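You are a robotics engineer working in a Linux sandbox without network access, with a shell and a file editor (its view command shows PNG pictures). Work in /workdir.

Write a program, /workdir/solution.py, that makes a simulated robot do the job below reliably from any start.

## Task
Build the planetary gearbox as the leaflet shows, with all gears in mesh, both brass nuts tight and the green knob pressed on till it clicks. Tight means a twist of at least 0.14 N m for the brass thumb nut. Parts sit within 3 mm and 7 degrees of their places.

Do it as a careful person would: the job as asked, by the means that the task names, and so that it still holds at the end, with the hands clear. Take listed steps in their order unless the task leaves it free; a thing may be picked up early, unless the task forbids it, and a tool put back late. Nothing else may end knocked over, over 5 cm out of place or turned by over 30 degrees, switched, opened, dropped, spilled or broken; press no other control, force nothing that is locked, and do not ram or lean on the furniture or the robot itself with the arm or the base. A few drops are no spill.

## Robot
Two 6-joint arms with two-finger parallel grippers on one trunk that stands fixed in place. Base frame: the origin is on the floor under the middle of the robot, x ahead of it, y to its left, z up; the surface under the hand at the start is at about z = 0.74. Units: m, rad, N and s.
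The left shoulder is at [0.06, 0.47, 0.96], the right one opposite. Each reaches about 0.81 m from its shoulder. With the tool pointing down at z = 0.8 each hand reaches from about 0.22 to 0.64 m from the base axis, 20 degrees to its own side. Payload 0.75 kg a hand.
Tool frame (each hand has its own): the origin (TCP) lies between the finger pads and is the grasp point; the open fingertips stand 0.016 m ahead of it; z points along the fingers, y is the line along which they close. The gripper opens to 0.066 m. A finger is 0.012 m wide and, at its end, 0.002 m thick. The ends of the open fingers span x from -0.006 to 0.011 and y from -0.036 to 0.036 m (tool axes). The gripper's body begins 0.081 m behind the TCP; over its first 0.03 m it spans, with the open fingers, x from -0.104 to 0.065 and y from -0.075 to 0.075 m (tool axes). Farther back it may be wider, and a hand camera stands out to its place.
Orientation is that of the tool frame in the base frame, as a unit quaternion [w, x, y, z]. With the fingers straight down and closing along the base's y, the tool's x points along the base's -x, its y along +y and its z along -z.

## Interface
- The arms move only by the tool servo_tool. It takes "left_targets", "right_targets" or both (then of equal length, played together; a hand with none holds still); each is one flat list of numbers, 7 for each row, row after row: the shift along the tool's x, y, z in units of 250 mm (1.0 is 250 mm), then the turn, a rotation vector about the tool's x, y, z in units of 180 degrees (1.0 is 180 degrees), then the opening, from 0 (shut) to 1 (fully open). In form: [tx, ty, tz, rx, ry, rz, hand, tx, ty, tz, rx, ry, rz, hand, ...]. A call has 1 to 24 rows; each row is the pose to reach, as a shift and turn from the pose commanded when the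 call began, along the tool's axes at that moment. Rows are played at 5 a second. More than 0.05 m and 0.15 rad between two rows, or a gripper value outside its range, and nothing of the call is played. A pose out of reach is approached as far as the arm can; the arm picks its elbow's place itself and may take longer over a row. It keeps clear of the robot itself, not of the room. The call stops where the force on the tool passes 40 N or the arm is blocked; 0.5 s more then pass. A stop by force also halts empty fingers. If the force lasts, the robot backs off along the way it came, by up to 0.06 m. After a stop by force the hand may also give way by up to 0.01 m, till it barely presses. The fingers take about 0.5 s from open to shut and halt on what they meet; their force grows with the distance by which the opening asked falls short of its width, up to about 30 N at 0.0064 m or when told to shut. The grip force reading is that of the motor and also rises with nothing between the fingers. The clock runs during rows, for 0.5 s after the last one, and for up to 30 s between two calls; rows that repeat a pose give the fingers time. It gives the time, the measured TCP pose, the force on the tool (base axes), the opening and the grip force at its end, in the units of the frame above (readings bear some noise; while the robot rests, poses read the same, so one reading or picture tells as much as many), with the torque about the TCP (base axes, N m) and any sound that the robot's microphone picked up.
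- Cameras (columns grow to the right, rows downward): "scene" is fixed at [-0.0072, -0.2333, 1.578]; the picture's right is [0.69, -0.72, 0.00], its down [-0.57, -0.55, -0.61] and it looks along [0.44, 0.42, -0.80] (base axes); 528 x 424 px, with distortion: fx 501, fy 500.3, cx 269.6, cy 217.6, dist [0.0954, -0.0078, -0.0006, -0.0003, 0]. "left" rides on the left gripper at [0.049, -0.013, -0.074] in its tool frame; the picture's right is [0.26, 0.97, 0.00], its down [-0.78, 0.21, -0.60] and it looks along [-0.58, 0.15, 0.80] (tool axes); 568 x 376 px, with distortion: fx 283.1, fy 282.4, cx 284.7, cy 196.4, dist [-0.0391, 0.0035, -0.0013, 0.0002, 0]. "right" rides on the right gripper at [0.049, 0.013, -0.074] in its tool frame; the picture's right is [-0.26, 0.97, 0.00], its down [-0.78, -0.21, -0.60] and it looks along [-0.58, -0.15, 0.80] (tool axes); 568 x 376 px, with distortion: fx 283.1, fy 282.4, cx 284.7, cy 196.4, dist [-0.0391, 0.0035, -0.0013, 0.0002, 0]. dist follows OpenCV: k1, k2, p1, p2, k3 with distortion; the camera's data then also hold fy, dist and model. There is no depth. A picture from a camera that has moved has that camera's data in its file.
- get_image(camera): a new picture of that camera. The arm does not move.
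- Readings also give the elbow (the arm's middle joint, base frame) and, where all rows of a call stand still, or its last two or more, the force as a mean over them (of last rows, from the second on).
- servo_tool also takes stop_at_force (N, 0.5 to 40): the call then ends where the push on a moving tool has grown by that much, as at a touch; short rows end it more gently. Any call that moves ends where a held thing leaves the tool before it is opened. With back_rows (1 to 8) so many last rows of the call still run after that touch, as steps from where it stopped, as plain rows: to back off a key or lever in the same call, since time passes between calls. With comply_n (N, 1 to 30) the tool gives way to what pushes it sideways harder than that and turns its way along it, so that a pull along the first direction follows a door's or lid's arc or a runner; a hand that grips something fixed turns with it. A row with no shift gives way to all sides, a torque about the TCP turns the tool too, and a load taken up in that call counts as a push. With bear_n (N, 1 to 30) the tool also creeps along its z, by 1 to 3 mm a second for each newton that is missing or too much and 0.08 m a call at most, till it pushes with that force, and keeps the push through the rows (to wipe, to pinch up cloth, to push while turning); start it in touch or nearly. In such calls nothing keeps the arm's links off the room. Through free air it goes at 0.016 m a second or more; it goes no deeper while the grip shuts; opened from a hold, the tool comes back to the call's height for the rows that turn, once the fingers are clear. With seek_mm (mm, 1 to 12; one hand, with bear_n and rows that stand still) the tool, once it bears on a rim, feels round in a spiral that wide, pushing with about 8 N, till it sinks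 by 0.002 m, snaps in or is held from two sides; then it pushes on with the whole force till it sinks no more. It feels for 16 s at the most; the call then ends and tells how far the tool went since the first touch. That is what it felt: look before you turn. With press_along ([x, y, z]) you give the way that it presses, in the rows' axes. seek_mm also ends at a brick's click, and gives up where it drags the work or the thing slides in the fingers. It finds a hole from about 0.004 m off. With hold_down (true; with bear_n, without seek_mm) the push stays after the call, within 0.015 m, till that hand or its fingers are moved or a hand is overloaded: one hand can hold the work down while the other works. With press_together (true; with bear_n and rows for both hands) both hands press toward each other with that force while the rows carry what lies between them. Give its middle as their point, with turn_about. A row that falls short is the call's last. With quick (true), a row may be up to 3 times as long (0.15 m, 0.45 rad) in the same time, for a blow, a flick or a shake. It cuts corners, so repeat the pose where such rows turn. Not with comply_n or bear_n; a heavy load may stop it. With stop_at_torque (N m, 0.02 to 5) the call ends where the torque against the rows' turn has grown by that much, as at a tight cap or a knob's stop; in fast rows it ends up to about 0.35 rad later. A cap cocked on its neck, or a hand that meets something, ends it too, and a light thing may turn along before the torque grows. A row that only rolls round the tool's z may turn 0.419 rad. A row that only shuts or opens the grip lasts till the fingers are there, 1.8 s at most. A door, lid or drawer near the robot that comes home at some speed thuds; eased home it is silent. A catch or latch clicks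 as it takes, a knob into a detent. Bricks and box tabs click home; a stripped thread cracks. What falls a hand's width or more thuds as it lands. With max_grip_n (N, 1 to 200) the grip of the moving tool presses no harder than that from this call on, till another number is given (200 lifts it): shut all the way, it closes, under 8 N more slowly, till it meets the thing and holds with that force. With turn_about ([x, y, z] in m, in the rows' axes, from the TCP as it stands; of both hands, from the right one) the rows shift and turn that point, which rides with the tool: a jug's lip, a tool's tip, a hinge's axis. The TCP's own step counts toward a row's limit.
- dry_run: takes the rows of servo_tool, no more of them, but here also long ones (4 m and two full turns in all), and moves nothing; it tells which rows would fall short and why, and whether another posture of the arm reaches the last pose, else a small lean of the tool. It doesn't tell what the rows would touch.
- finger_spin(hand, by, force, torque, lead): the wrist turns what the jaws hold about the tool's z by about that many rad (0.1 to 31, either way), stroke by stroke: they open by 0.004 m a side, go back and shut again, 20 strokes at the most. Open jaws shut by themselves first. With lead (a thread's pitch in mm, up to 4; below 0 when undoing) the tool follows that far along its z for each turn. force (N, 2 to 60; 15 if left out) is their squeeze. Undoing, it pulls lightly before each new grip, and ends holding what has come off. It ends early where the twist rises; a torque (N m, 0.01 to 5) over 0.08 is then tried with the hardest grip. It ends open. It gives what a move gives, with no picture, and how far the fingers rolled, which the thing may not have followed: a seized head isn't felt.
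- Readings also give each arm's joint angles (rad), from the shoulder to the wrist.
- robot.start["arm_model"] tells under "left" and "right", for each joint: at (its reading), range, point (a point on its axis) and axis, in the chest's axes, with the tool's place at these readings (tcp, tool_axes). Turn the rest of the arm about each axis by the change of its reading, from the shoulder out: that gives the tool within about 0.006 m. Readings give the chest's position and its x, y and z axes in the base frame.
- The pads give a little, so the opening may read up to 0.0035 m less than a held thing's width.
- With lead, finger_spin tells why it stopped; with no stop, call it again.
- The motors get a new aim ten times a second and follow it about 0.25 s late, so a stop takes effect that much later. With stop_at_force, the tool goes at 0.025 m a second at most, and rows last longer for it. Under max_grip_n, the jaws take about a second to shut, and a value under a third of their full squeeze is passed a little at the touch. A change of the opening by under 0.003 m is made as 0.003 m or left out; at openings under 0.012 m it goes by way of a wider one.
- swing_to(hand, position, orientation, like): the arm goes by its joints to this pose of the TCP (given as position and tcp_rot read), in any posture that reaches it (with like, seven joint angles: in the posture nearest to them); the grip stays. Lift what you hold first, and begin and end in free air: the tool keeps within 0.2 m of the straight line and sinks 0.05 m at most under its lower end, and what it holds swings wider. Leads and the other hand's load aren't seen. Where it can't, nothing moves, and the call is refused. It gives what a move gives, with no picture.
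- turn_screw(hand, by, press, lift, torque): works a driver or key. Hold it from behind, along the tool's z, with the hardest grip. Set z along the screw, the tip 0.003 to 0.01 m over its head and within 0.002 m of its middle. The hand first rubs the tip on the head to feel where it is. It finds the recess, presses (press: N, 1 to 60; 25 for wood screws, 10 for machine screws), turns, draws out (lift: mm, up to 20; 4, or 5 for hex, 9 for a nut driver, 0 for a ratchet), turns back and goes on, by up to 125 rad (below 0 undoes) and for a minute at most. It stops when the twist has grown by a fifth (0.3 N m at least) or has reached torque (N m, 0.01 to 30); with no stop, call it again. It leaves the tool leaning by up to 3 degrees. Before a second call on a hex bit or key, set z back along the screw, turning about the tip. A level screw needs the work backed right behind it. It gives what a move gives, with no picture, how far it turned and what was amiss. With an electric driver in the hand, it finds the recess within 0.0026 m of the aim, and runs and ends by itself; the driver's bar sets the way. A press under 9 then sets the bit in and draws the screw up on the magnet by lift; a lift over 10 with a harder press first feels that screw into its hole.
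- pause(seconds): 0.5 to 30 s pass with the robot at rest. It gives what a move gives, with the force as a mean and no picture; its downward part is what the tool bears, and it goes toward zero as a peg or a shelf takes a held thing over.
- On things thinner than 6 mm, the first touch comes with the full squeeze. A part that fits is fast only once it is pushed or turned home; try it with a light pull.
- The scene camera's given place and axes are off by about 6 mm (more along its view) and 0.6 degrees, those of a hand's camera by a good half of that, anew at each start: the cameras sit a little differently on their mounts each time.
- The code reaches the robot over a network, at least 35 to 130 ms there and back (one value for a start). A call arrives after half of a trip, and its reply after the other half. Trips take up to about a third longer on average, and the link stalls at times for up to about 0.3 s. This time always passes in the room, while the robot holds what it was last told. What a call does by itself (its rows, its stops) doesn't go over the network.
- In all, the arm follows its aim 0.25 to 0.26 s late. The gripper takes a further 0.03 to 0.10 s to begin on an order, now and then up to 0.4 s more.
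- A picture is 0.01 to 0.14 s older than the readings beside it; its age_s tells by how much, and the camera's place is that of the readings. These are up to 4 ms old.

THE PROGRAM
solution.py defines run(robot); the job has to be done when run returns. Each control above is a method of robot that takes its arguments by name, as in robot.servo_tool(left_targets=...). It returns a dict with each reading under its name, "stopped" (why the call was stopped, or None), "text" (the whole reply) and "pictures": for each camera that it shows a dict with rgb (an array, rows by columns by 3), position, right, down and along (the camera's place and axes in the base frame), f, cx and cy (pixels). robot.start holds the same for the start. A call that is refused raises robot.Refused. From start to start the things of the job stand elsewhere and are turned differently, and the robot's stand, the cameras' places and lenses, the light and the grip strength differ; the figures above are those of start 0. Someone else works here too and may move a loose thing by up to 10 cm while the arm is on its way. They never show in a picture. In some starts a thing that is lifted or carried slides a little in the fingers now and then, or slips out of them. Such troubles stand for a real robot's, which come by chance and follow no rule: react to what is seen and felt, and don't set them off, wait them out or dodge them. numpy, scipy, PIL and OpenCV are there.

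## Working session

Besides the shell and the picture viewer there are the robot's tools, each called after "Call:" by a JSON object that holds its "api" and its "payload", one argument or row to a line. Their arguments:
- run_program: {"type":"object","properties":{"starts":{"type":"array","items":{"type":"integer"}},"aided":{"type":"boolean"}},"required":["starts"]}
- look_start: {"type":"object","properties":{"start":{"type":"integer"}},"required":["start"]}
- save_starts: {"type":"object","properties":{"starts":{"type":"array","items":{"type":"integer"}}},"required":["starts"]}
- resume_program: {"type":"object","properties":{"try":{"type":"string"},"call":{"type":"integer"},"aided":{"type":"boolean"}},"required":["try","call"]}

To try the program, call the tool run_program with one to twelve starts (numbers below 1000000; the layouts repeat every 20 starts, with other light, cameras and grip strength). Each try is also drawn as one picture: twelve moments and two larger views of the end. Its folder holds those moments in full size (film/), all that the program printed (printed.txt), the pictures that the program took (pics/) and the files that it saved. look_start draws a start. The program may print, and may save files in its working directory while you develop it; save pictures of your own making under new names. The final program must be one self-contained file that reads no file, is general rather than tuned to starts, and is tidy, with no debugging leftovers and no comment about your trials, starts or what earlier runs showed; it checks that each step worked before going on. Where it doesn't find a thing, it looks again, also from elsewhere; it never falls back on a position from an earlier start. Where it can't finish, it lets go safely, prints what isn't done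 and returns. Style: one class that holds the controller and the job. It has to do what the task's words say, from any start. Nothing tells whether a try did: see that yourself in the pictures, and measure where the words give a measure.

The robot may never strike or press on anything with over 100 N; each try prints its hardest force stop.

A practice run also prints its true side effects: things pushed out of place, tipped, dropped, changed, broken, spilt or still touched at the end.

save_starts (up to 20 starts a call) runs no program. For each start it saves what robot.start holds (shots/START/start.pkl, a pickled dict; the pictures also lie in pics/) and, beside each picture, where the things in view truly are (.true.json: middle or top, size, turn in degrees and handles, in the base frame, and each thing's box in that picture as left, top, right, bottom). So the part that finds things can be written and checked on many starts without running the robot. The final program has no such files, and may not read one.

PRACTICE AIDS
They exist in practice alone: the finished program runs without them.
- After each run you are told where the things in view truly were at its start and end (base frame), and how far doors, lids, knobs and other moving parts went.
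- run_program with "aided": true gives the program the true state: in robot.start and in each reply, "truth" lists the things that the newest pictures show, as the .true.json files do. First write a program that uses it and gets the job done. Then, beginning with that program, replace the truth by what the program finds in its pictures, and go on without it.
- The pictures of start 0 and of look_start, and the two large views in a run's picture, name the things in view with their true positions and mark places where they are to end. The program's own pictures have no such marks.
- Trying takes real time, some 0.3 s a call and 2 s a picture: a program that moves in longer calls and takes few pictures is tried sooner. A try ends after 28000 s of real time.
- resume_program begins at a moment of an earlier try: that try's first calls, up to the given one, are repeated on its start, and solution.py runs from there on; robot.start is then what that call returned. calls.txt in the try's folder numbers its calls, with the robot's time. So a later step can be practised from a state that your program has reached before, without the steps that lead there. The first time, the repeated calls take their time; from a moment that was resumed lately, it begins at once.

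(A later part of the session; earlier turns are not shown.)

```bash
cd /workdir; cat src/j_hold.py
```

```text
    # ------------------------------------------------------------ taking and placing

    def sees(self, arm, part, least=0.3):
        score, count = self.look(arm).scores.get(id(part), (0, 0))
        #~ say("  sees", part.kind, score, count, err(self, part))
        return score > least

    def track(self, arm):
        """Follows the held part by sight; where it has slid too far for that, fits it anew."""
        part, view = arm.held, self.look(arm)
        score, count = view.scores.get(id(part), (0, 0))
        #~ say("  sees", part.kind, score, count, err(self, part))
        if score < 0.65 * part.score:
            pinch, others = self.hand(arm) @ shift(z=-3), [body for body in self.scene() if body is not part]
            swivel = 0.1 if part.kind == "axle" else 1
            guesses = [lifted(pinch, -drop) @ turn(y=angle * DEG * swivel) @ inv(pinch) @ part.pose
                       for drop in (0, -3, 4) for angle in (0, -9, 9, -20, 20, -35, 35)]
            sigma = np.repeat([2, 0.08 * swivel], 3)
            fits = [trial(part.kind, {**self.shapes, "streak": part.shape}, where, [view], others, sigma, (8, 4, 2.5))
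                    for where in guesses]
            best, where = max(fits, key=lambda found: found[0])
            #~ say("  regain", score, part.score, best, fits[0][0], gap(part.pose, where) * [1, 1, 1, 57, 57, 57])
            if best > max(1.25 * score, 0.65 * part.score):
                self.put(part, where, sigma / 2)
                part.grip, part.shape, score = inv(self.hand(arm)) @ where, self.shapes[part.kind], best
        part.score += 0.2 * (score - part.score)

    def jostle(self, amount=1.0):
        """Allows for the play of the housing in its brackets and of the parts that turn in it."""
        self.loosen(self.housing, amount * np.array([0.25, 0.25, 0, 0, 0, 0.003]))
        for part in self.parts:
            if part.parent and part.kind in ("carrier", "planet", "sun"):
                self.loosen(part, amount * np.array([0.05, 0.05, 0, 0, 0, 0.02 if part.kind == "carrier" else 0.05]))

    def may_slide(self, arm, amount=1.0):
        """Allows for a held part to slide up or down in the fingers and to swivel between them."""
        hand = self.hand(arm)
        if arm.held.kind == "axle":  # it mirrors its surroundings, so sight alone cannot tell how it leans
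            amount *= 0.1
        self.loosen(arm.held, (0, 0, 0.25 * amount, 0, 0, 0), shift(*hand[:3, 3]))
        self.loosen(arm.held, amount * np.array([0.05, 0.04, 0.03, 0.003, 0.015, 0.003]), hand @ shift(z=-2))

    def shut(self, arm, **options):
        return self.set_opening(arm, 0, 2, **options)

    def reach_down(self, arm, target, low=1.2):
        """Brings the open hand down to the pose that target() gives, or till it touches."""
        for _ in range(4):
            self.hover(arm, backed(target(), 7), 4)
            for _ in range(10):
                way, goal = backing(target()), target()
                height = self.hand(arm)[2, 3] - goal[2, 3]
                sink = np.clip(0.8 * height - 0.2, 0, 3.0)
                off = goal[:3, 3] + way * (height - sink) / way[2] - self.hand(arm)[:3, 3]
                #~ say("   reach", off[:2], height, self.pressure(arm))
                if self.pressure(arm) > 3 or height < 0.8 and np.hypot(*off[:2]) < 1.3:
                    break
                self.nudge(arm, np.r_[0.7 * off[:2], -sink])
            if height > -low:
                break
        return height

    def grasp(self, part, leg):
        """Shuts the fingers on a part with the planned grip."""
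        arm, faint, self.intent = leg.arm, self.faint(part), part.pose @ leg.hand
        self.travel(arm, backed(self.intent, 32), min(WIDE, leg.width + PICK_PLAY + 1))
        self.loosen(part, (0.5, 0.5, 0.02, 0, 0, 0.02))
        there = self.sees(arm, part, 0.22) or faint
        if there:
            self.glide(arm, backed(part.pose @ leg.hand, 16))
        if not there or not (self.sees(arm, part, 0.22) or faint):
            raise RuntimeError(f"the {part.kind} is not where it was")
        self.reach_down(arm, lambda: part.pose @ leg.hand)
        self.sees(arm, part)
        #~ say("  at", gap(part.pose @ leg.hand, self.hand(arm)) * [1, 1, 1, 57, 57, 57])
        if np.linalg.norm(gap(part.pose @ leg.hand, self.hand(arm))[:3]) > 5.5:
            raise RuntimeError(f"the fingers do not get round the {part.kind}")
        self.shut(arm)
        #~ say("  shut", arm.opening, leg.width, gap(part.pose @ leg.hand, self.hand(arm)) * [1, 1, 1, 57, 57, 57])
        if not leg.width - 3.8 < arm.opening < leg.width + 1.5:
            if arm.opening < 2:
                self.phantoms.append((part.kind, carry(part.pose, part.shape.middle)))
            self.set_opening(arm, min(WIDE, leg.width + PICK_PLAY))
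            raise RuntimeError(f"the fingers did not close on the {part.kind} as planned")
        self.attach(arm, part, leg.width)
        self.loosen(part, faint * np.array([0.7, 0.7, 2.5, 0, 0, 0]))
        self.loosen(part, (0.15, 1.5, 0.1, 0.03, 0.003, 0.05), self.hand(arm) @ shift(z=-2))
        self.learn(adjoint(inv(part.grip))[[1, 3]] @ self.own_slopes(part),
                   gap(np.eye(4), inv(leg.hand @ part.grip))[[1, 3]], (0.25, 0.015))

    def pick(self, part, leg):
        part.parent = None
        self.grasp(part, leg)
        self.glide(leg.arm, backed(self.hand(leg.arm), 25), 5)
        self.may_slide(leg.arm, 2)
        part.score *= 0.6
        self.track(leg.arm)
        #~ say("  grip", leg.arm.opening, gap(leg.hand, inv(part.grip)) * [1, 1, 1, 57, 57, 57])

    def release(self, arm):
        """Opens the fingers a little and draws them up and away."""
        self.drive(arm, [arm.q], free=False)
        self.set_opening(arm, min(WIDE, arm.held.width + PLACE_PLAY + 1.5), 2)
        part = self.detach(arm)
        self.glide(arm, backed(self.hand(arm), 30), 5)
        self.loosen(part, (1, 1, 2, 0.05, 0.05, 0.05))

    def bring(self, arm, place, height):
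        """Carries the held part to a height above a place."""
        self.intent = place @ inv(arm.held.grip)
        self.travel(arm, lifted(self.intent, height))
        self.may_slide(arm, 3)
        self.track(arm)

    def set_down(self, arm, place):
        part = arm.held
        self.bring(arm, place, 20)
        self.reach_down(arm, lambda: place @ inv(part.grip))
        self.release(arm)

    def put_aside(self, arm):
        """Sets the held part down on a clear spot of the board: as it rests best, or else as it hangs."""
        part = arm.held
        resting, hanging = resting_turns(part.kind), about(2, np.arange(0, 360, 30) * DEG) @ pose(part.pose[:3, :3])
        for turns, height in ((resting, 1), (resting, 5), (hanging, 1), (hanging, 12)):
            leg = self.plan(part, lifted(self.free_places(part, turns), height), regrip=False)
            if leg:
                self.reframe(part, inv(leg.likeness))
                return self.set_down(arm, leg.place)
        raise RuntimeError(f"there is no room to put the {part.kind} down")

    def fetch(self, part):
        """Gets a part into a hand, in a grip that suits its seat; returns that seat."""
        drop = FITS[part.kind].drop
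        for _ in range(5):
            direct = not self.faint(part)  # a lying axle is stood up first, where it shows better
            if not part.arm:
                leg = self.plan(part, lifted(self.seats(part), drop), direct=direct)
                if not leg:
                    raise RuntimeError(f"no hand can take the {part.kind}")
                #~ say("==", part.kind, leg.arm.name, lean(part.pose @ leg.hand), leg.cost, leg.final, leg.hand[:3, 3])
                self.pick(part, leg)
            leg = self.plan(part, lifted(self.seats(part), drop), direct=direct)
            if not leg:
                raise RuntimeError(f"the {part.kind} cannot be taken to its place in this grip")
            #~ say("  place", leg.cost, leg.final, leg.place[:3, 3], lean(leg.place @ leg.likeness @ inv(part.grip)))
            self.reframe(part, inv(leg.likeness))
            if leg.final:
                return lifted(leg.place, -drop)
            self.set_down(part.arm, leg.place)
            self.find(part)
        raise RuntimeError(f"found no good grip on the {part.kind}")

    def lower(self, arm, aside):
        """Lowers the held part by sight to this offset from its seat; tells if it got well in.

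        A broad part is slid about on the rim. A slim one is not, as it would swivel in the fingers.
        """
        part, stuck = arm.held, 0
        fits, radius = FITS[part.kind], min(part.shape.hi[0], 13)
        for _ in range(40):
            pressure = self.pressure(arm)
            self.jostle(1 if gap(self.home(part), part.pose)[2] < fits.entry + 2 else 0.1)
            self.may_slide(arm, 1 if pressure > 1 else 0.3)
            self.track(arm)
            goal = self.home(part)
            off = goal[:3, 3] - part.pose[:3, 3]
            off, height, spin = off[:2], -off[2], heading(goal @ inv(part.pose))
            rim = height + radius * max(0.0, tilt(inv(goal) @ part.pose) - 3 * DEG)
            stuck = stuck + 1 if pressure > 1.8 else 0
            #~ say("   in", off, height, spin * 57, "tilt", tilt(inv(goal) @ part.pose) * 57, "F", pressure, stuck)
            if height < 0.6 or stuck >= 3 and rim < min(fits.entry - 1.3, fits.drop + 0.5):
                return True
            slim = part.kind in ("axle", "sun") and height > fits.entry - 2.4
            if stuck > (2 if slim else 11):
                break
            if rim < fits.entry - 2.4:
                move = 0.6 * beyond(off, 1.2 - 0.2 * min(stuck, 5))
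            elif stuck > 4:
                move = 0.9 * (off + 0.45 * np.sqrt(stuck - 4) * np.array([np.cos(1.9 * stuck), np.sin(1.9 * stuck)]))
            else:
                move = 0.9 * beyond(off + aside, 0.7) if stuck else 0.65 * (off + aside)
            wait = fits.entry + 0.8 < height < fits.entry + 3.5 and np.hypot(*(off + aside)) > 1.0
            sink = 0 if wait or pressure > 3.5 + 0.3 * stuck * (rim < fits.entry - 2.4) else 1.2 if stuck else 2.5
            self.nudge(arm, np.r_[move, -sink], 0.6 * spin, part.grip[:3, 3])
        return rim < fits.entry - 4 or rim < fits.entry - 0.7 and np.hypot(*off) < 0.5

    def insert(self, arm, seat):
        """Takes the held part to its seat; after each miss it lifts it and tries a little aside."""
        part, entry = arm.held, FITS[arm.held.kind].entry
        self.bring(arm, seat, entry + 16)
        for attempt in range(7 if part.kind == "axle" else 4):
            aside = np.sqrt(attempt) * np.array([np.cos(2.4 * attempt), np.sin(2.4 * attempt)])
            self.hover(arm, shift(*aside, entry + 7) @ self.home(part) @ inv(part.grip))
            if self.lower(arm, aside):
                return
        raise RuntimeError(f"the {part.kind} does not go in")

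    def take_in_place(self, part):
        """Grips a part where it sits, without lifting it; returns the arm."""
        leg = self.plan(part, part.pose[None], regrip=False)
        if not leg:
            raise RuntimeError(f"no hand can take the {part.kind}")
        self.grasp(part, leg)
        return leg.arm
```

```bash
cd /workdir; cat src/k_job.py src/j_nuts.py
```

```text
    # ------------------------------------------------------------ the job

    def of_kind(self, kind):
        return [part for part in self.parts if part.kind == kind]

    def next_part(self):
        return next((part for part in self.parts if not part.done), None)

    def bearer(self, part):
        kind = {"axle": "carrier", "planet": "carrier", "knob": "sun"}.get(part.kind)
        return self.of_kind(kind)[0] if kind else self.housing

    def bearing_of(self, part):
        """The direction in which a part lies from the middle of the housing, and its turn there."""
        local = inv(self.housing.pose) @ part.pose
        return np.arctan2(local[1, 3], local[0, 3]), heading(local)

    def seats(self, part):
        """The poses that a part may take in the gearbox, with its teeth set to mesh."""
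        kind, base = part.kind, self.bearer(part).pose
        if kind == "carrier":
            seats = shift(z=7) @ about(2, np.arange(0, 120, 10) * DEG)
        elif kind == "axle":
            seats = about(2, THIRDS) @ shift(ORBIT, 0, 9)
        elif kind == "planet":
            phase = 15 * DEG - 3 * heading(inv(self.housing.pose) @ base)
            seats = about(2, THIRDS) @ shift(ORBIT, 0, 17) @ turn(z=phase)
        elif kind == "sun":
            phases = [2 * way - spin + 15 * DEG for way, spin in map(self.bearing_of, self.of_kind("planet"))]
            seats = [shift(z=17) @ turn(z=np.angle(np.exp(12j * np.array(phases)).sum()) / 12)]
        elif kind == "nut":
            seats = [shift(0, side * STUD, 47) for side in SIDES]
        else:
            seats = [shift(z={"bearing": 6, "ring": 24, "cover": 38, "knob": 35.5}[kind])]
        taken = [other.pose[:2, 3] for other in self.of_kind(kind) if other.parent and other is not part]
        return np.array([seat for seat in base @ np.array(seats)
                         if all(np.hypot(*(seat[:2, 3] - place)) > 15 for place in taken)])

    def home(self, part):
        """The seat nearest to a part, facing as nearly like the part as it may."""
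        seat = min(self.seats(part), key=lambda seat: np.hypot(*(seat[:2, 3] - part.pose[:2, 3])))
        spin = heading(inv(seat) @ part.pose)
        return seat @ turn(z=spin - (wrap(spin, KEYED[part.kind]) if part.kind in KEYED else 0))

    def misfit(self, part):
        """How far a part's middle is aside from its seat and above it, and how the part is tilted and turned."""
        middle = shift(*part.shape.middle)
        off = gap(self.home(part) @ middle, part.pose @ middle)
        return np.hypot(*off[:2]), off[2], np.hypot(*off[3:5]), abs(off[5])

    def seated(self, part):
        """Tells if a part is seen to sit in its seat; if so, the filter takes it to sit just there."""
        aside, height, slant, spin = self.misfit(part)
        proud = part.kind in ("nut", "knob")
        #~ if aside < 20: say("  left", aside, height, slant * 57, spin * 57, err(self, part))
        if (aside > 2.2 or not -4 < height < FITS[part.kind].seated or part.kind == "planet" and spin > MESH_PLAY
                or slant > (12 if proud or part.kind == "axle" else 6.5) * DEG):
            return False
        self.pin(part, self.home(part), (0.1, 0.1, 9 if proud else 0.1, 0.005, 0.005, 9), self.bearer(part))
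        part.parent = self.bearer(part)
        return True

    def halfway(self, part):
        """Tells if a part has stuck on its way into its seat, so that pushing is safer than pulling."""
        aside, height, slant, _ = self.misfit(part)
        return aside < 3 and slant < 12 * DEG and FITS[part.kind].seated < height < FITS[part.kind].entry - 1

    def check_teeth(self):
        """Marks the planet as undone whose teeth would stand most in the ring's way, if any do."""
        self.jostle(2)
        self.views_of([carry(self.housing.pose, (0, 0, 38))] * 2, 150)
        misses = [abs(heading(inv(self.home(planet)) @ planet.pose)) for planet in self.of_kind("planet")]
        #~ say("  teeth", 15 * np.array(misses))
        if max(misses) > MESH_PLAY:
            planet = self.of_kind("planet")[np.argmax(misses)]
            planet.parent, planet.done = None, False
            raise RuntimeError("a planet's teeth are in the ring's way")

    def mount(self, part):
        """Takes a part from wherever it is to its place in the gearbox, and makes it fast there."""
        if part.kind == "ring":
            self.check_teeth()
        self.find(part)
        if not self.seated(part):
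            part.left, part.pushed, self.clicked = THREAD, self.halfway(part) and not part.pushed, False
            if part.pushed:
                arm = self.take_in_place(part)
                self.lower(arm, np.zeros(2))
            else:
                seat = self.fetch(part)
                arm = part.arm
                #~ snapshot(self, "held " + part.kind); self.seat_now = seat
                self.insert(arm, seat)
            #~ snapshot(self, "in " + part.kind)
            if part.kind == "knob":
                self.press_on(arm)
            self.release(arm)
            if not (self.sees(arm, part, 0.2) and self.seated(part)):
                raise RuntimeError(f"the {part.kind} is not seen in its place")
        if part.kind == "nut":
            #~ snapshot(self, "on nut")
            self.screw_down(part)
        if part.kind == "knob" and not self.clicked:
            self.press_again(part)
        part.done = True
        #~ snapshot(self, part.kind)

    def press_again(self, knob):
        """Takes a new grip on the knob where it sits, and presses it."""
        arm = self.take_in_place(knob)
        self.press_on(arm)
        self.release(arm)
        if not self.clicked:
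            raise RuntimeError("the knob has not clicked")

    def clear_hands(self):
        """Lifts the working hand away, and has it put down what it holds."""
        for arm in self.arms:
            if not arm.parked:
                if not arm.held and arm.order < 5:
                    self.set_opening(arm, min(WIDE, arm.opening + 8))
                self.glide(arm, backed(self.hand(arm), 30), 5)
            if arm.held:
                self.may_slide(arm, 3)
                self.track(arm)
                self.put_aside(arm)

    def assemble(self):
        """Mounts the parts in the leaflet's order, trying again after mishaps."""
        mishaps, shaken = [], False
        while self.next_part():
            part = self.next_part()
            try:
                if shaken:
                    self.clear_hands()
                shaken, self.intent = False, None
                self.mount(part)
            except (RuntimeError, self.robot.Refused) as trouble:
                #~ say("TROUBLE", trouble); snapshot(self, "trouble")
                mishaps, shaken = mishaps + [part.slot], True
                if self.intent is not None:
                    self.setbacks.append(self.intent)
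                if mishaps.count(part.slot) > 5 or len(mishaps) > 20:
                    raise
                print(f"Trying again: {trouble}.")

    def unseen(self):
        """The parts on top of the gearbox that a last look does not show in their places."""
        self.jostle(2)
        views = self.views_of([carry(self.housing.pose, (0, 0, 50))] * 2, 190)
        return [part for part in self.parts if part.kind in ("ring", "cover", "nut", "knob")
                and max(view.scores.get(id(part), (0, 0))[0] for view in views) < 0.2]

    def build(self):
        """Does the whole job, leaves the hands clear and says how it went."""
        try:
            self.take_stock()
            #~ snapshot(self, "found")
            self.assemble()
            for part in self.unseen():
                part.done = False
        except (RuntimeError, self.robot.Refused) as trouble:
            print(f"Giving up: {trouble}.")
        finally:
            self.withdraw()
            undone = [part.kind for part in self.parts if not part.done]
            print(f"Not done: {', '.join(undone)}." if undone else "The gearbox is built.")

    def withdraw(self):
        """Lets go of whatever is held, and parks both arms."""
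        for _ in range(3):
            try:
                self.clear_hands()
                for arm in self.arms:
                    if not arm.parked:
                        self.park(arm)
                return
            except (RuntimeError, self.robot.Refused) as trouble:
                print(f"While withdrawing: {trouble}.")


def run(robot):
    GearboxBuilder(robot).build()

    # ------------------------------------------------------------ screwing and pressing

    def easy_run(self, arm, hands, maps):
        """The longest unbroken run of these hand poses that an arm can follow with ease, its elbow well bent."""
        q = self.joints(arm, hands)
        smooth = np.r_[True, np.abs(np.diff(q, axis=0)).max(1) < 0.3]
        easy = (self.hand_costs(arm, hands, NUT_GAP, maps) < 2.4) & smooth & (q[:, 2] > 0.8)
        ends = np.flatnonzero(np.r_[True, ~easy, True])
        k = np.diff(ends).argmax()
        return hands[ends[k]:ends[k + 1] - 1]

    def stroke_round(self, nut):
        """The arm with the longest clockwise stroke round a nut, and its hand poses about the origin."""
        centre, maps, strokes = shift(*self.home(nut)[:3, 3]), self.obstacles(nut), []
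        for arm in self.arms:
            for lean in np.r_[0, 15:46:5, -45:-14:5] * DEG:
                #~ if FORCE_LEAN and abs(lean / DEG) < FORCE_LEAN: continue
                hands = (shift(z=6.5 + 4 * abs(np.sin(lean))) @ about(2, -np.arange(110) * NOTCH)
                         @ DOWN @ turn(y=lean) @ shift(z=2))
                run = inv(centre) @ self.easy_run(arm, centre @ hands, maps)[:46]
                strokes.append((len(run) - 6 * abs(lean), arm, run))
        return max(strokes, key=lambda stroke: stroke[0])[1:]

    def straddle(self, arm, nut, hand):
        """Sets the open fingers round a nut, unless they stand there already; hand is from the nut."""
        def target():
            return shift(*nut.pose[:3, 3]) @ hand

        self.jostle()
        off = gap(target(), self.hand(arm))
        if np.linalg.norm(off[:3]) > 6 or np.linalg.norm(off[3:]) > 0.1:
            self.glide(arm, backed(self.hand(arm), 22), 5)
            self.travel(arm, backed(target(), 22), NUT_GAP)
        if not self.sees(arm, nut, 0.2):
            raise RuntimeError("the nut is not on its stud")
        off = self.hand(arm)[:3, 3] - target()[:3, 3]
        if np.hypot(*off[:2]) > 1.8 or not -1.5 < off[2] < 2.2:
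            self.reach_down(arm, target)

    def stroke(self, arm, nut, hands, **options):
        """Grips a nut, turns it along these hand poses, lets go and turns back; tells if the torque stopped it."""
        self.straddle(arm, nut, hands[0])
        self.shut(arm)
        if abs(arm.opening - 19.4) > 2:
            self.set_opening(arm, NUT_GAP)
            raise RuntimeError("the fingers did not close on the nut")
        centre, start = carry(nut.pose, (0, 0, 8)), self.hand(arm)
        to_wrist = unit(carry(arm.shoulder @ forward(arm.q + arm.zeros), (0, 0, -WRIST)) - centre)
        axis = to_wrist if to_wrist[2] > np.cos(3 * DEG) else UP
        path = np.array([shift(*centre) @ turn(*-k * NOTCH * axis) @ shift(*-centre) @ start for k in range(len(hands))])
        stopped = self.drive(arm, self.joints(arm, path[1:]), free=False, **options)
        k = np.argmin([np.linalg.norm(gap(hand, self.hand(arm))[3:]) for hand in path])
        off = self.hand(arm)[:3, 3] - path[k, :3, 3]
        #~ say("  stroke", k * 6, (stopped or "")[-75:-60], arm.opening, arm.twist, off.round(1), nut.left, gap(self.home(nut), nut.pose)[2], nut_truth(self, nut))
        self.set_opening(arm, NUT_GAP, 2)
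        if np.hypot(*off[:2]) < 3:
            self.drive(arm, self.joints(arm, path[k::-1]))
        height, advance = gap(self.home(nut), nut.pose)[2], PITCH * k * NOTCH / (2 * np.pi)
        nut.left = max(nut.left, height + 0.8 if height > 2 else 0) - advance
        nut.pose = lifted(nut.pose, -np.clip(height, 0, advance))
        self.loosen(nut, (0, 0, 0.1 + 0.4 * advance, 0, 0, 0))
        return "torque" in (stopped or "")

    def screw_down(self, nut):
        """Runs a nut down its stud and pulls it up till the pads slip, which takes more than the twist asked for.

        An upright hand feels the twist. A leaning one cannot, beside the friction of its joints;
        it goes by the nut's height and gives it more turns than its thread holds.
        """
        arm, hands = self.stroke_round(nut)
        upright = tilt(hands[0] @ DOWN) < 0.01
        #~ say("== screw", arm.name, len(hands) * 6 - 6, lean(hands[0]))
        self.travel(arm, backed(shift(*nut.pose[:3, 3]) @ hands[0], 22), NUT_GAP)
        for _ in range(int(12 * 60 / (len(hands) - 1)) + 6):
            if nut.left <= 0:
                break
            if not upright:
                self.stroke(arm, nut, hands)
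            elif self.stroke(arm, nut, hands, stop_at_torque=SNUG):
                self.stroke(arm, nut, hands[:7])
                if self.stroke(arm, nut, hands[:7], stop_at_torque=TIGHT):
                    nut.left = 0
        for _ in range(3 * upright):
            self.stroke(arm, nut, hands[:7])
        self.glide(arm, backed(self.hand(arm), 30), 5)
        if nut.left > 0:
            raise RuntimeError("the nut does not go down")

    def press_on(self, arm):
        """Presses the held knob down ever harder, till it clicks; the shoulder presses, the rest stays put."""
        start = arm.q.copy()
        for _ in range(12):
            if self.clicked or self.pressure(arm) > 28:
                break
            arm.fine = arm.fine + np.where(np.arange(6) == 1, 0.009, 0.4 * (start - arm.q))
            if self.finish(arm, [arm.fine], arm.q):
                break
            #~ say("  press", self.pressure(arm), self.clicked)
```

```bash
cd /workdir; cat src/a_math.py src/c_kit.py src/e_take.py src/f_core.py src/g_move.py
```

```text
"""Assembles the planetary gearbox kit with two arms, guided by the hand cameras.

Lengths are in mm. The work frame has its origin on the top of the kit board, under the
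middle of the housing, with x away from the robot and z up. Poses are 4 x 4 matrices.
"""
from types import SimpleNamespace as Record

import cv2
import numpy as np
from scipy.linalg import block_diag
from scipy.ndimage import binary_erosion
from scipy.spatial import ConvexHull
from scipy.spatial.transform import Rotation

DEG = np.pi / 180
UP = np.array([0.0, 0.0, 1.0])


# ---------------------------------------------------------------- poses

def unit(v):
    return v / (np.linalg.norm(v, axis=-1, keepdims=True) + 1e-12)


def wrap(angle, period=2 * np.pi):
    return (angle + period / 2) % period - period / 2


def beyond(v, size):
    """What is left of a vector when it is shortened by this much."""
    return unit(v) * max(0.0, np.linalg.norm(v) - size)


def pose(rotation=None, place=(0, 0, 0)):
    t = np.eye(4)
    if rotation is not None:
        t[:3, :3] = rotation
    t[:3, 3] = place
    return t


def shift(x=0.0, y=0.0, z=0.0):
    return pose(None, (x, y, z))


def turn(x=0.0, y=0.0, z=0.0):
    return pose(cv2.Rodrigues(np.array([x, y, z], float))[0])


def inv(t):
    return pose(t[:3, :3].T, -t[:3, :3].T @ t[:3, 3])


def carry(t, points):
    return np.asarray(points) @ t[:3, :3].T + t[:3, 3]


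def step(v):
    """The pose of a shift v[:3] and a rotation vector v[3:]."""
    return shift(*v[:3]) @ turn(*v[3:])


def gap(a, b):
    """The step that leads from pose a to pose b, in the axes of a."""
    d = inv(a) @ b
    return np.r_[d[:3, 3], Rotation.from_matrix(d[:3, :3]).as_rotvec()]


def lifted(t, height):
    return shift(z=height) @ t


def tilt(t):
    return np.arccos(np.clip(t[2, 2], -1, 1))


def heading(t):
    return np.arctan2(t[1, 0] - t[0, 1], t[0, 0] + t[1, 1])


# ---------------------------------------------------------------- the kit

TABLE = -12.0
PAINTS = {"table": (112, 113, 118), "finger": (32, 30, 29), "wood": (175, 160, 140),
          "label": (230, 220, 209), "black": (60, 58, 58), "grey": (135, 132, 131),
          "white": (208, 197, 186), "orange": (195, 103, 58), "teal": (52, 135, 130),
          "yellow": (178, 146, 40), "green": (72, 143, 70), "plate": (150, 144, 146),
          "brass": (170, 133, 58), "steel": (125, 120, 118)}
COLOURS = np.array(list(PAINTS.values()), float)
MIRRORS = np.array([name in ("brass", "steel") for name in PAINTS])
SIDES = (-1, 1)
THIRDS = (0, 120 * DEG, 240 * DEG)
STUD, ORBIT = 62.0, 30.0


def ears(z0, z1, paint):
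    return [(outline, z0, z1, paint, 0) for s in SIDES
            for outline in (disc(9.5, 0, s * STUD), box(-9, 9, *sorted((s * 50, s * STUD))))]


def board_layers():
    layers = [(box(-129.8, 129.8, -319.7, 319.7), TABLE, 0, "wood", 0),
              (box(-125, -111, -65, 65), -1, 0, "label", 0)]
    layers += [(box(*sorted((a * x0, a * 62.7)), *sorted((b * y0, b * 81.5))), 0, 5, "orange", 0)
               for a in SIDES for b in SIDES for x0, y0 in ((56, 59.1), (40.1, 75))]
    for x, y, radius, height in ((-100, 105, 9, 8), (-100, 145, 9, 8), (-100, 185, 9, 8),
                                 (-70, 255, 15, 9), (-35, -285, 12, 9)):
        layers += [(disc(radius, x, y), 0, height, "grey", 0), (disc(5.55, x, y), 0, height, None, 0)]
    return layers


def housing_layers():
    layers = [(box(-55.8, 55.8, -74.7, 74.7), 0, 6, "plate", 0)] + ears(6, 24, "black")
    for outer, inner, height in ((54, 47.25, 24), (38.9, 34.65, 14), (17.9, 13.4, 11)):
        layers += [(disc(outer), 6, height, "black", 0), (disc(inner), 6, height, None, 0),
                   (disc(inner), 0, 6, "plate", 0)]
    return layers + [(disc(2.8, 0, s * STUD), 24, 54, "steel", 1) for s in SIDES]


def part_layers():
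    gear = cogs(12, [(12.1, 2.1), (15, 1.2), (17.2, 0.6)])
    gaps = spun(cogs(36, [(43.3, 3.1), (45, 2.8), (48, 0.8)]), 5 * DEG)
    arms = [(spun(outline, a), 7, 17, "teal", 0)
            for a in THIRDS for outline in (box(0, 26, -8, 8), disc(9, ORBIT))]
    spokes = [(spun(box(-6, 6, -48, 48), a), 3, 9, "white", 0) for a in (0, 90 * DEG)]
    return {
        "bearing": [(disc(13), 0, 8, "steel", 0.4), (disc(12.2), 0, 8, "plate", 0),
                    (disc(11.1), 0, 8, "black", 0), (disc(7.15), 0, 8, "plate", 0),
                    (disc(5.4), 0, 8, None, 0)],
        "carrier": [(disc(5), 0, 7, "teal", 0.7), (disc(12), 7, 17, "teal", 0)] + arms
        + [(spun(disc(5.2, ORBIT), a), 9, 17, None, 0.7) for a in THIRDS]
        + [(disc(4.85), 9.5, 17, None, 0.7)],
        "axle": [(disc(5), 0, 24, "steel", 1)],
        "planet": [(gear, 0, 14, "orange", 0.4), (disc(5.2), 0, 14, None, 0.6)],
        "ring": [(disc(54.1), 0, 14, "grey", 0)] + ears(0, 14, "grey") + [(gaps, 0, 14, None, 0.3)]
        + [(disc(3.1, 0, s * STUD), 0, 14, None, 0.7) for s in SIDES],
        "sun": [(disc(4.5), 0, 7, "yellow", 0.7), (gear, 7, 21, "yellow", 0.4),
                (disc(6), 21, 35.5, "yellow", 0.3), (disc(4), 35.5, 46, "yellow", 0.7)],
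        "cover": [(disc(54), 0, 9, "white", 0), (disc(47), 0, 9, None, 0)] + ears(0, 9, "white") + spokes
        + [(disc(13.1), 2, 13, "white", 0.3), (disc(6.25), 2, 13, None, 0.7)]
        + [(disc(3.1, 0, s * STUD), 0, 9, None, 0.7) for s in SIDES],
        "nut": [(disc(6.9), 0, 4, "brass", 0.3), (disc(10.25), 4, 13, "brass", 0.7),
                (disc(3.1), 0, 13, None, 0.5)],
        "knob": [(disc(15.6), 0, 14, "green", 1.1), (disc(4), 0, 11, None, 0.5)],
        # A lying axle mirrors the table, and shows only as the image of the lamps in it.
        "streak": [(box(0, 1, -4, 4), 0, 24, "black", 0), (disc(1.4, 2.4), 1, 23, "label", 0)],
    }




# ---------------------------------------------------------------- grips

# Where each kind can be gripped: the hand's turns about the part's axis (degrees), the point
# between the fingers, the width there, and where the tips may be from that point (aside, beyond, cost).
DEEP = ((0, 2.5, 0), (0, 0, 0.4))
SITES = {
    "bearing": [([0], (0, 0, 6.5), 26, ((0, 1.5, 0), (0, 0.6, 0.4), (3, 2, 0.3), (-3, 2, 0.3)))],
    "carrier": [([0], (18, 0, 12), 16, DEEP)],
    "axle": [([0], (0, 0, 17), 10, DEEP), ([0], (0, 0, 14), 10, ((0, 0, 0.6),))],
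    "planet": [([0], (0, 0, 8), 34.4, DEEP)],
    "ring": [(range(25, 160, 10), (0, 48.7, 7), 10.8, DEEP)],
    "sun": [([0, 10, 20], (0, 0, 30), 12, DEEP), ([0], (0, 0, 15), 34.4, ((0, 2, 1.2),))],
    "cover": [(range(0, 180, 15), (0, 0, 11), 26.2, ((0, 3.5, 0), (0, 1.5, 0.3), (0, 0.5, 0.8))),
              (range(25, 160, 10), (0, 50.5, 5), 7, ((0, 1, 1.5),))],
    "nut": [([0], (0, 0, 8.5), 20.5, DEEP), ([0], (0, 0, 7), 20.5, ((0, 0, 0.6),))],
    "knob": [([0], (0, 0, 7.5), 31.2, DEEP)],
}
# The tilts, besides upright, in which a kind can be laid down for a new grip.
LYING = {"axle": [90], "nut": [90], "knob": [90], "sun": [29, 117]}
STEEPEST = np.cos(63 * DEG)


def make_grips(kind, shape):
    """The ways to hold a part: hand poses in the part's frame, with their widths and costs."""
    hands, widths, costs = [], [], []
    leans = np.arange(-180, 180, 5) * DEG
    for angles, point, width, depths in SITES[kind]:
        rolls = about(2, [0, np.pi] if any(point[:2]) else [0])
        turns = (about(2, np.array(angles) * DEG)[:, None, None] @ shift(*point) @ rolls[:, None] @ DOWN
                 @ about(1, leans)).reshape(-1, 4, 4)
        tips, rest = hand_skin(width + 2.5)
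        points = np.vstack([tips + (1.5, 0, 0), tips - (1.5, 0, 0), rest])
        for aside, depth, cost in depths:
            poses = np.array([hand for hand in turns @ shift(aside, 0, depth) if not filled(shape, carry(hand, points)).any()])
            hands.append(poses)
            widths += [width] * len(poses)
            costs += [cost] * len(poses)
    return Record(hands=np.vstack(hands), widths=np.array(widths), costs=np.array(costs, float))


def likenesses(kind, shape, where=np.eye(4)):
    """The moves, in its own frame, after which a part at this pose looks the same."""
    level = 0 if PERIODS[kind] else np.arctan2(where[2, 1], where[2, 0])
    spins = about(2, level + np.arange(0, 2 * np.pi - 0.01, PERIODS[kind] or 10 * DEG))
    if kind in TWO_FACED:
        return np.r_[spins, spins @ shift(z=shape.hi[2]) @ turn(y=np.pi)]
    return spins


def resting_turns(kind):
    """The turns in which a part stays put on a level top."""
    upright = about(2, np.arange(0, PERIODS[kind] or 0.1, 15 * DEG))
    return np.array([*upright, *(turn(z=a * DEG) @ turn(y=t * DEG) for t in LYING.get(kind, []) for a in range(0, 360, 30))])


def leaning(hands, free):
    """How much farther than this angle the hands lean from straight down."""
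    return np.maximum(np.arccos(np.clip(-hands[:, 2, 2], -1, 1)) - free, 0)


def backing(hand):
    """The way up that keeps a thing between the open fingers."""
    return unit(UP - hand[:3, 1] * hand[2, 1])


def backed(hand, distance):
    return shift(*distance * backing(hand)) @ hand


PICK_PLAY, PLACE_PLAY, REGRIP = 9.0, 3.0, 2.5
# The turn by which the seat of a kind repeats, where its turn matters.
KEYED = {"planet": 30 * DEG, "ring": np.pi, "sun": 30 * DEG, "cover": np.pi}
MESH_PLAY = 5.5 * DEG  # the chamfers of the ring turn a planet into mesh from this far off
# For each kind, heights above its place: where it first meets what guides it there, where it may be
# let go, and up to where it counts as seated (a nut or the knob stands proud till it is made fast).
FITS = {kind: Record(entry=entry, drop=drop, seated=seated) for kind, entry, drop, seated in (
    ("bearing", 5, 3, 4), ("carrier", 7, 1.5, 3.5), ("axle", 8, 1.5, 5), ("planet", 16, 2, 4), ("ring", 30, 2, 2.2),
    ("sun", 14, 1, 4), ("cover", 23, 3, 2.5), ("nut", 7.8, 6.3, 8.2), ("knob", 11, 4, 8.2))}
# Turning a nut: the fingers' opening, the step of a stroke and the thread's pitch.
NUT_GAP, NOTCH, PITCH = 30.0, 6 * DEG, 1.0
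THREAD = 7.6  # the advance that a nut is given: its way down the stud and some to spare
SNUG, TIGHT = 0.09, 0.15  # N m
# ---------------------------------------------------------------- the controller and the job

KIT = ("bearing", "carrier", "axle", "axle", "axle", "planet", "planet", "planet",
       "ring", "sun", "cover", "nut", "nut", "knob")
ARM_DOUBT = np.r_[10, 10, 6, 0.015, 0.008, 0.008, 0.04, 0.04, 0.04, [0.6] * 3, [0.006] * 3, np.zeros(6)]
PLAY_DOUBT = np.array([0.45, 0.45, 0.45, 0.002, 0.002, 0.002])


class GearboxBuilder:
    """Finds the parts of the kit and puts them together, checking each step by sight.

    One Kalman filter holds the errors of both arms (the shoulder's place, the joints' zeros,
    the hand's seat, the play of the moment) and of each part's pose, in the hand or on the table.
    """

    def __init__(self, robot):
        self.robot = robot
        self.board = Record(kind="board", shape=make_shape(board_layers(), 0.5, 1.5), pose=np.eye(4))
        self.ground = bare_ground(self.board.shape)
        self.shapes = {kind: make_shape(layers) for kind, layers in
                       dict(part_layers(), housing=housing_layers()).items()}
        for shape in self.shapes.values():
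            shape.cloud = surface_points(shape)
            shape.sparse = thinned(shape.cloud, 3)
        self.shapes["streak"].cloud = self.shapes["axle"].cloud
        self.grips = {kind: make_grips(kind, self.shapes[kind]) for kind in SITES}
        self.arms = [Record(name=name, side=side, origin=np.array([60, side * 470, 960]), slot=21 * k,
                            shoulder=np.eye(4), zeros=np.zeros(6), seat=np.eye(4), play=np.zeros(6),
                            q=None, aim=None, bias=np.zeros((2, 6)), order=WIDE, drag=4.3, held=None, parked=False)
                     for k, (name, side) in enumerate((("left", 1), ("right", -1)))]
        self.housing, *self.parts = (
            Record(kind=kind, shape=self.shapes[kind], slot=42 + 6 * k, pose=None, arm=None, grip=None,
                   parent=None, done=False, pushed=False, left=THREAD, last=None, score=0.0) for k, kind in enumerate(("housing",) + KIT))
        self.spread = np.diag(np.r_[ARM_DOUBT, ARM_DOUBT, np.zeros(6 * len(KIT) + 6)] ** 2)
        self.put(self.housing, np.eye(4), (1, 1, 0.05, 0.001, 0.001, 0.015))
        self.clicked, self.phantoms, self.setbacks, self.intent = False, [], [], None
        self.note(robot.start)

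    # ------------------------------------------------------------ what is known

    def listen(self, reply):
        self.clicked |= any(word in str(reply.get("heard")) for word in ("snap", "click"))
        #~ if reply.get("heard"): say("HEARD", reply["heard"])
        return reply

    def note(self, reply):
        """Takes in the readings of a reply."""
        self.listen(reply)
        for arm in self.arms:
            w, x, y, z = reply[arm.name + "_tcp_rot"]
            place = 1000 * np.array(reply[arm.name + "_position"]) - arm.origin
            tool = pose(Rotation.from_quat([x, y, z, w]).as_matrix(), place)
            moved = np.full(6, 1e3) if arm.q is None else gap(forward(arm.q), tool)
            kept = 0.93 * np.exp(-np.linalg.norm(moved[:3]) / 120 - np.linalg.norm(moved[3:]) / 0.5)
            play = slice(arm.slot + 15, arm.slot + 21)
            self.spread[play] *= kept
            self.spread[:, play] *= kept
            self.spread[play, play] += np.diag(PLAY_DOUBT ** 2) * (1 - kept * kept)
            arm.q, arm.play = backward(tool), kept * arm.play
            arm.opening, arm.posture = 1000 * reply[arm.name + "_width"], reply[arm.name + "_joint angles"]
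            arm.twist = reply[arm.name + "_wrist_torque"][2]
            arm.force = (reply.get(arm.name + "_mean force") or reply[arm.name + "_contact_force"])[2]
            if arm.held:
                arm.held.pose = self.hand(arm) @ arm.held.grip
        return reply

    def hand(self, arm, q=None):
        """The true pose of a hand at its present joint readings, or at these."""
        return arm.shoulder @ forward((arm.q if q is None else q) + arm.zeros) @ TIP @ arm.seat @ step(arm.play)

    def joints(self, arm, hand):
        """The joint readings that put a hand at these poses."""
        return backward(inv(arm.shoulder) @ hand @ inv(TIP @ arm.seat @ step(arm.play))) - arm.zeros

    def hand_slopes(self, arm):
        slopes = np.zeros((6, len(self.spread)))
        slopes[:, arm.slot:arm.slot + 21] = np.c_[np.r_[self.hand(arm)[:3, :3].T, np.zeros((3, 3))],
                                                  jacobian(arm.q + arm.zeros), np.eye(6), np.eye(6)]
        return slopes

    def own_slopes(self, part):
        return np.eye(6, len(self.spread), part.slot)

    def part_slopes(self, part):
        slopes = self.own_slopes(part)
        return slopes + adjoint(part.grip) @ self.hand_slopes(part.arm) if part.arm else slopes

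    def doubt(self, slopes):
        return np.sqrt(np.abs(np.diag(slopes @ self.spread @ slopes.T)))

    def absorb(self, slopes, pull, info):
        """Updates the filter with a pull on the quantities that the slopes stand for."""
        gain = self.spread @ slopes.T
        change = gain @ pull
        self.spread -= gain @ np.linalg.solve(np.eye(len(pull)) + info @ slopes @ gain, info) @ gain.T
        self.spread = (self.spread + self.spread.T) / 2
        for arm in self.arms:
            own = change[arm.slot:arm.slot + 21]
            arm.shoulder = shift(*own[:3]) @ arm.shoulder
            arm.zeros, arm.seat, arm.play = arm.zeros + own[3:9], arm.seat @ step(own[9:15]), arm.play + own[15:]
        for part in self.known():
            own = step(change[part.slot:part.slot + 6])
            if part.arm:
                part.grip = part.grip @ own
            part.pose = self.hand(part.arm) @ part.grip if part.arm else part.pose @ own

    def learn(self, slopes, off, sigma):
        """Updates the filter with a direct measurement."""
        info = np.diag(np.broadcast_to(sigma, len(off)).astype(float) ** -2)
        self.absorb(slopes, np.linalg.solve(np.eye(len(off)) + info @ slopes @ self.spread @ slopes.T,
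                                            info @ off), info)

    def loosen(self, part, sigma, frame=None):
        """Adds doubt about the pose of a part and all that it bears, along its axes or a frame's."""
        into = np.zeros((len(self.spread), 6))
        for other in self.parts + [self.housing]:
            bearer = other
            while bearer and bearer is not part:
                bearer = bearer.parent
            if bearer:
                into[other.slot:other.slot + 6] = adjoint(inv(part.pose if frame is None else frame) @ other.pose)
        self.spread += into * np.square(sigma) @ into.T

    def put(self, part, where, sigma):
        """Gives a part a new pose and forgets its old one."""
        own = slice(part.slot, part.slot + 6)
        self.spread[own], self.spread[:, own], part.pose = 0, 0, where
        part.shape = shape_at(self.shapes, part.kind, where)
        self.loosen(part, sigma)

    def attach(self, arm, part, width):
        """Lets a part ride with the hand that has just shut on it."""
        part.grip, part.width = inv(self.hand(arm)) @ part.pose, width
        self.rebase(part, -adjoint(part.grip) @ self.hand_slopes(arm))
        part.arm, part.shape, arm.held = arm, self.shapes[part.kind], part

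    def detach(self, arm):
        part = arm.held
        self.rebase(part, adjoint(part.grip) @ self.hand_slopes(arm))
        part.arm, part.shape, arm.held = None, shape_at(self.shapes, part.kind, part.pose), None
        return part

    def forget(self, part):
        part.last, part.pose, part.parent = carry(part.pose, part.shape.middle), None, None

    def reframe(self, part, likeness):
        """Moves a part's frame to one in which it looks the same."""
        self.rebase(part, (adjoint(likeness) - np.eye(6)) @ self.own_slopes(part))
        part.pose = part.pose @ likeness
        if part.arm:
            part.grip = part.grip @ likeness

    def rebase(self, part, slopes):
        change = np.eye(len(self.spread))
        change[part.slot:part.slot + 6] += slopes
        self.spread = change @ self.spread @ change.T

    def pin(self, part, where, sigma, parent=None):
        """Takes a part to be at a pose, within sigma along its axes; a parent carries that pose."""
        slopes = self.part_slopes(part)
        if parent:
            slopes = slopes - adjoint(inv(parent.pose) @ part.pose) @ self.part_slopes(parent)
        self.learn(slopes, gap(part.pose, where), sigma)

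    def faint(self, part):
        """Tells if a part shows only as a gleam, as a lying axle does."""
        return part.shape is self.shapes["streak"]

    def known(self):
        return [part for part in [self.housing] + self.parts if part.pose is not None]

    def terrain(self, without=None):
        """The heights of all that lies on the table."""
        height = self.ground.copy()
        for part in self.known():
            if not part.arm and part is not without:
                points = carry(part.pose, part.shape.cloud)
                np.maximum.at(height.reshape(-1), ground_cell(points), points[:, 2])
        return height

    # ------------------------------------------------------------ moving

    def send(self, arm, aims, orders, **options):
        """Plays joint aims and openings as rows of the servo tool; tells why it stopped, if it did."""
        rows, last = [], forward(arm.aim)
        for aim, order in zip(aims, orders):
            rows += [(tool, order) for tool in straight(last, forward(aim), 47, 0.128)]
            last = rows[-1][0]
        while rows:
            chunk, rows, origin = rows[:24], rows[24:], forward(arm.aim)
            flat = np.ravel([np.r_[gap(origin, tool) / np.repeat([250, np.pi], 3), order / WIDE]
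                             for tool, order in chunk])
            reply = self.note(self.robot.servo_tool(**{arm.name + "_targets": flat.tolist()}, **options))
            arm.aim, arm.order, arm.parked = backward(chunk[-1][0]), chunk[-1][1], False
            stopped = reply["stopped"] or "out of reach" * ("out of reach" in reply["text"])
            #~ if stopped: say("STOP", arm.name, stopped[:90], arm.q, [l[50:150] for l in reply["text"].split("\n") if "reach" in l])
            if stopped:
                arm.aim = arm.q.copy()
                if "force" in stopped or "reach" in stopped:
                    self.regain(arm)
            if arm.held and arm.opening < 0.5 * arm.held.width:
                part = self.detach(arm)
                self.forget(part)
                raise RuntimeError(f"the {part.kind} slipped out of the fingers")
            if stopped:
                return stopped
        return None

    def finish(self, arm, aims, q, opening=None, **options):
        """Plays joint aims, then rocks the last one within the shoulder's slack at the angles q.

        The robot takes over the wrist's aim only after a step of some size; the rocking is that step.
        """
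        rock = np.sign((slack(q) + arm.bias)[:, 1].mean() - (aims[-1] - q)[1]) * np.array([0, 0.015, 0, 0, 0, 0])
        aims = [*aims, aims[-1] + rock] + [aims[-1]] * 3
        return self.send(arm, aims, [arm.order if opening is None else opening] * len(aims), **options)

    def drive(self, arm, path, opening=None, free=True, **options):
        """Follows a path of joint readings, leading each joint by the slack that its friction takes.

        A move through free air teaches the slack.
        """
        aims, q, lead = [], arm.q, arm.aim - arm.q
        for target in path:
            low, high = slack(target) + arm.bias
            before = lead
            lead = np.clip(np.clip(lead, low, high) + (target - q) * (high - low) / 0.0016, low, high)
            if np.abs(lead - before).max() > 0.02 and np.abs(target - q).max() > 0.006:
                aims.append(q + lead)
            aims.append(target + lead)
            q = target
        stopped = self.finish(arm, aims, q, opening, **options)
        #~ TRACE.append(("drive", arm.name, free, q, arm.q.copy(), arm.aim.copy(), np.array([lead <= low, lead >= high]), arm.bias.copy()))
        if free and not stopped and np.abs(q - arm.q).max() > 0.08:
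            #~ say("ASTRAY", q - arm.q)
            self.regain(arm)
            return "astray"
        if free and not stopped:
            short = np.clip(q - arm.q, -0.02, 0.02)
            common = 0.5 * np.where(np.abs(short) > 0.008, short, 0)
            arm.bias += 0.35 * short * [lead <= low, lead >= high] + common
            narrow = np.maximum(0.001 - np.diff(slack(q) + arm.bias, axis=0), 0)
            arm.bias += narrow * [[-0.5], [0.5]]
        return stopped

    def glide(self, arm, target, stride=12.0, opening=None, **options):
        """Moves the hand straight to a pose."""
        return self.drive(arm, self.joints(arm, straight(self.hand(arm), target, stride)), opening, **options)

    def hover(self, arm, target, stride=6.0):
        """Comes down to a pose, and rests the aims of the waist and the elbow amid their slack."""
        above = backed(target, 8)
        self.drive(arm, self.joints(arm, np.r_[straight(self.hand(arm), above), [above], straight(above, target, stride)]))
        arm.drag += 0.5 * np.clip(arm.force - arm.drag, -2, 2)
        arm.fine = np.where(FINE_JOINTS, arm.aim, arm.q + (slack(arm.q) + arm.bias).mean(0))

    def pressure(self, arm):
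        """How hard the hand presses down: the force beyond the joints' drag on a free way down."""
        return arm.force - arm.drag

    def nudge(self, arm, move, spin=0.0, point=np.zeros(3)):
        """After hover, moves a point of the hand a little, by the wrist and the sinking shoulder alone."""
        hand = self.hand(arm)
        slopes = adjoint(pose(hand[:3, :3].T, point)) @ jacobian(arm.q + arm.zeros)
        slopes = slopes[[0, 1, 5, 2]][:, FINE_JOINTS]
        aside, free = np.r_[move[:2], spin], self.pressure(arm) < 2
        sink = max(0.0, np.linalg.solve(slopes, np.r_[aside, move[2]])[0] if free else move[2] / slopes[3, 0])
        change = np.r_[0, sink, 0, np.linalg.solve(slopes[:3, 1:], aside - slopes[:3, 0] * sink * free)]
        change *= min(1.0, 0.08 / (np.abs(change).max() + 1e-9))
        start, arm.fine, count = arm.fine, arm.fine + change, int(abs(move[2]) / 2.6) + 1
        return self.finish(arm, [start + change * (k + 1) / count for k in range(count)], arm.q + change)

    def travel(self, arm, target, opening=None, margin=14.0):
        """Takes the hand to a pose, rising over all that is in the way."""
        for other in self.arms:
            if other is not arm and not other.parked:
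                self.park(other)
        return self.cross(arm, target, opening, margin) and self.cross(arm, target, opening, margin)

    def cross(self, arm, target, opening, margin):
        """One go at travelling; tells why it stopped, if it did."""
        start, end = arm.q, self.joints(arm, target)
        fine = np.linspace(start, end, 200)
        hands = self.hand(arm, fine)
        way = np.r_[0, np.cumsum(np.maximum(
            np.linalg.norm(np.diff(hands[:, :3, 3], axis=0), axis=1) / 42,
            np.linalg.norm(np.diff(hands[:, :3, :3], axis=0), axis=(1, 2)) / 0.165))]
        points = [skin[::3] if k == 0 else skin for o in {arm.opening, opening or arm.opening}
                  for k, skin in enumerate(hand_skin(o))]
        if arm.held:
            points.append(carry(arm.held.grip, arm.held.shape.sparse))
        need = margin - clearance(hands, np.vstack(points), fenced(self.terrain(), 10))
        rise = max(0.0, need.max())
        across = lifted(hands[np.searchsorted(way, np.linspace(0, way[-1], int(way[-1]) + 2)).clip(0, 199)], rise)
        up = self.joints(arm, straight(hands[0], across[0], 20)) if rise > 2 else []
        down = self.joints(arm, straight(across[-1], target, 20)) if rise > 2 else []
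        across = self.joints(arm, across)
        if len(up) and need[0] > 0 and opening is not None and abs(opening - arm.order) > 1:
            stopped = self.drive(arm, up)
            return stopped or self.drive(arm, [*across, across[-1], *down], opening)
        return self.drive(arm, [*up, *across, across[-1], *down], opening)

    def parking(self, arm):
        return shift(230, 10 * arm.side, 70) @ DOWN

    def park(self, arm):
        """Takes an arm out of the way, to its own side."""
        for other in self.arms:
            other.parked, other.was_parked = True, other.parked
        self.travel(arm, arm.shoulder @ self.parking(arm) @ TIP, None if arm.held else WIDE)
        for other in self.arms:
            other.parked = other is arm or other.was_parked

    def swing(self, arm, tool):
        """Goes by the joints to a pose from the shoulder, which also makes the aim known."""
        x, y, z, w = Rotation.from_matrix(tool[:3, :3]).as_quat()
        place = (tool[:3, 3] + arm.origin) / 1000
        reply = self.note(self.robot.swing_to(hand=arm.name, position=place.tolist(), orientation=[w, x, y, z],
                                              like=arm.posture))
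        arm.aim = arm.q.copy() if reply["stopped"] else backward(tool)

    def regain(self, arm):
        """Makes the aim known again after the robot has changed it by an unknown amount."""
        try:
            self.swing(arm, forward(arm.q + (slack(arm.q) + arm.bias).mean(0)))
        except self.robot.Refused:
            arm.aim = arm.q.copy()

    def set_opening(self, arm, opening, rows=3, **options):
        return self.send(arm, [arm.aim] * rows, [opening] * rows, **options)
```

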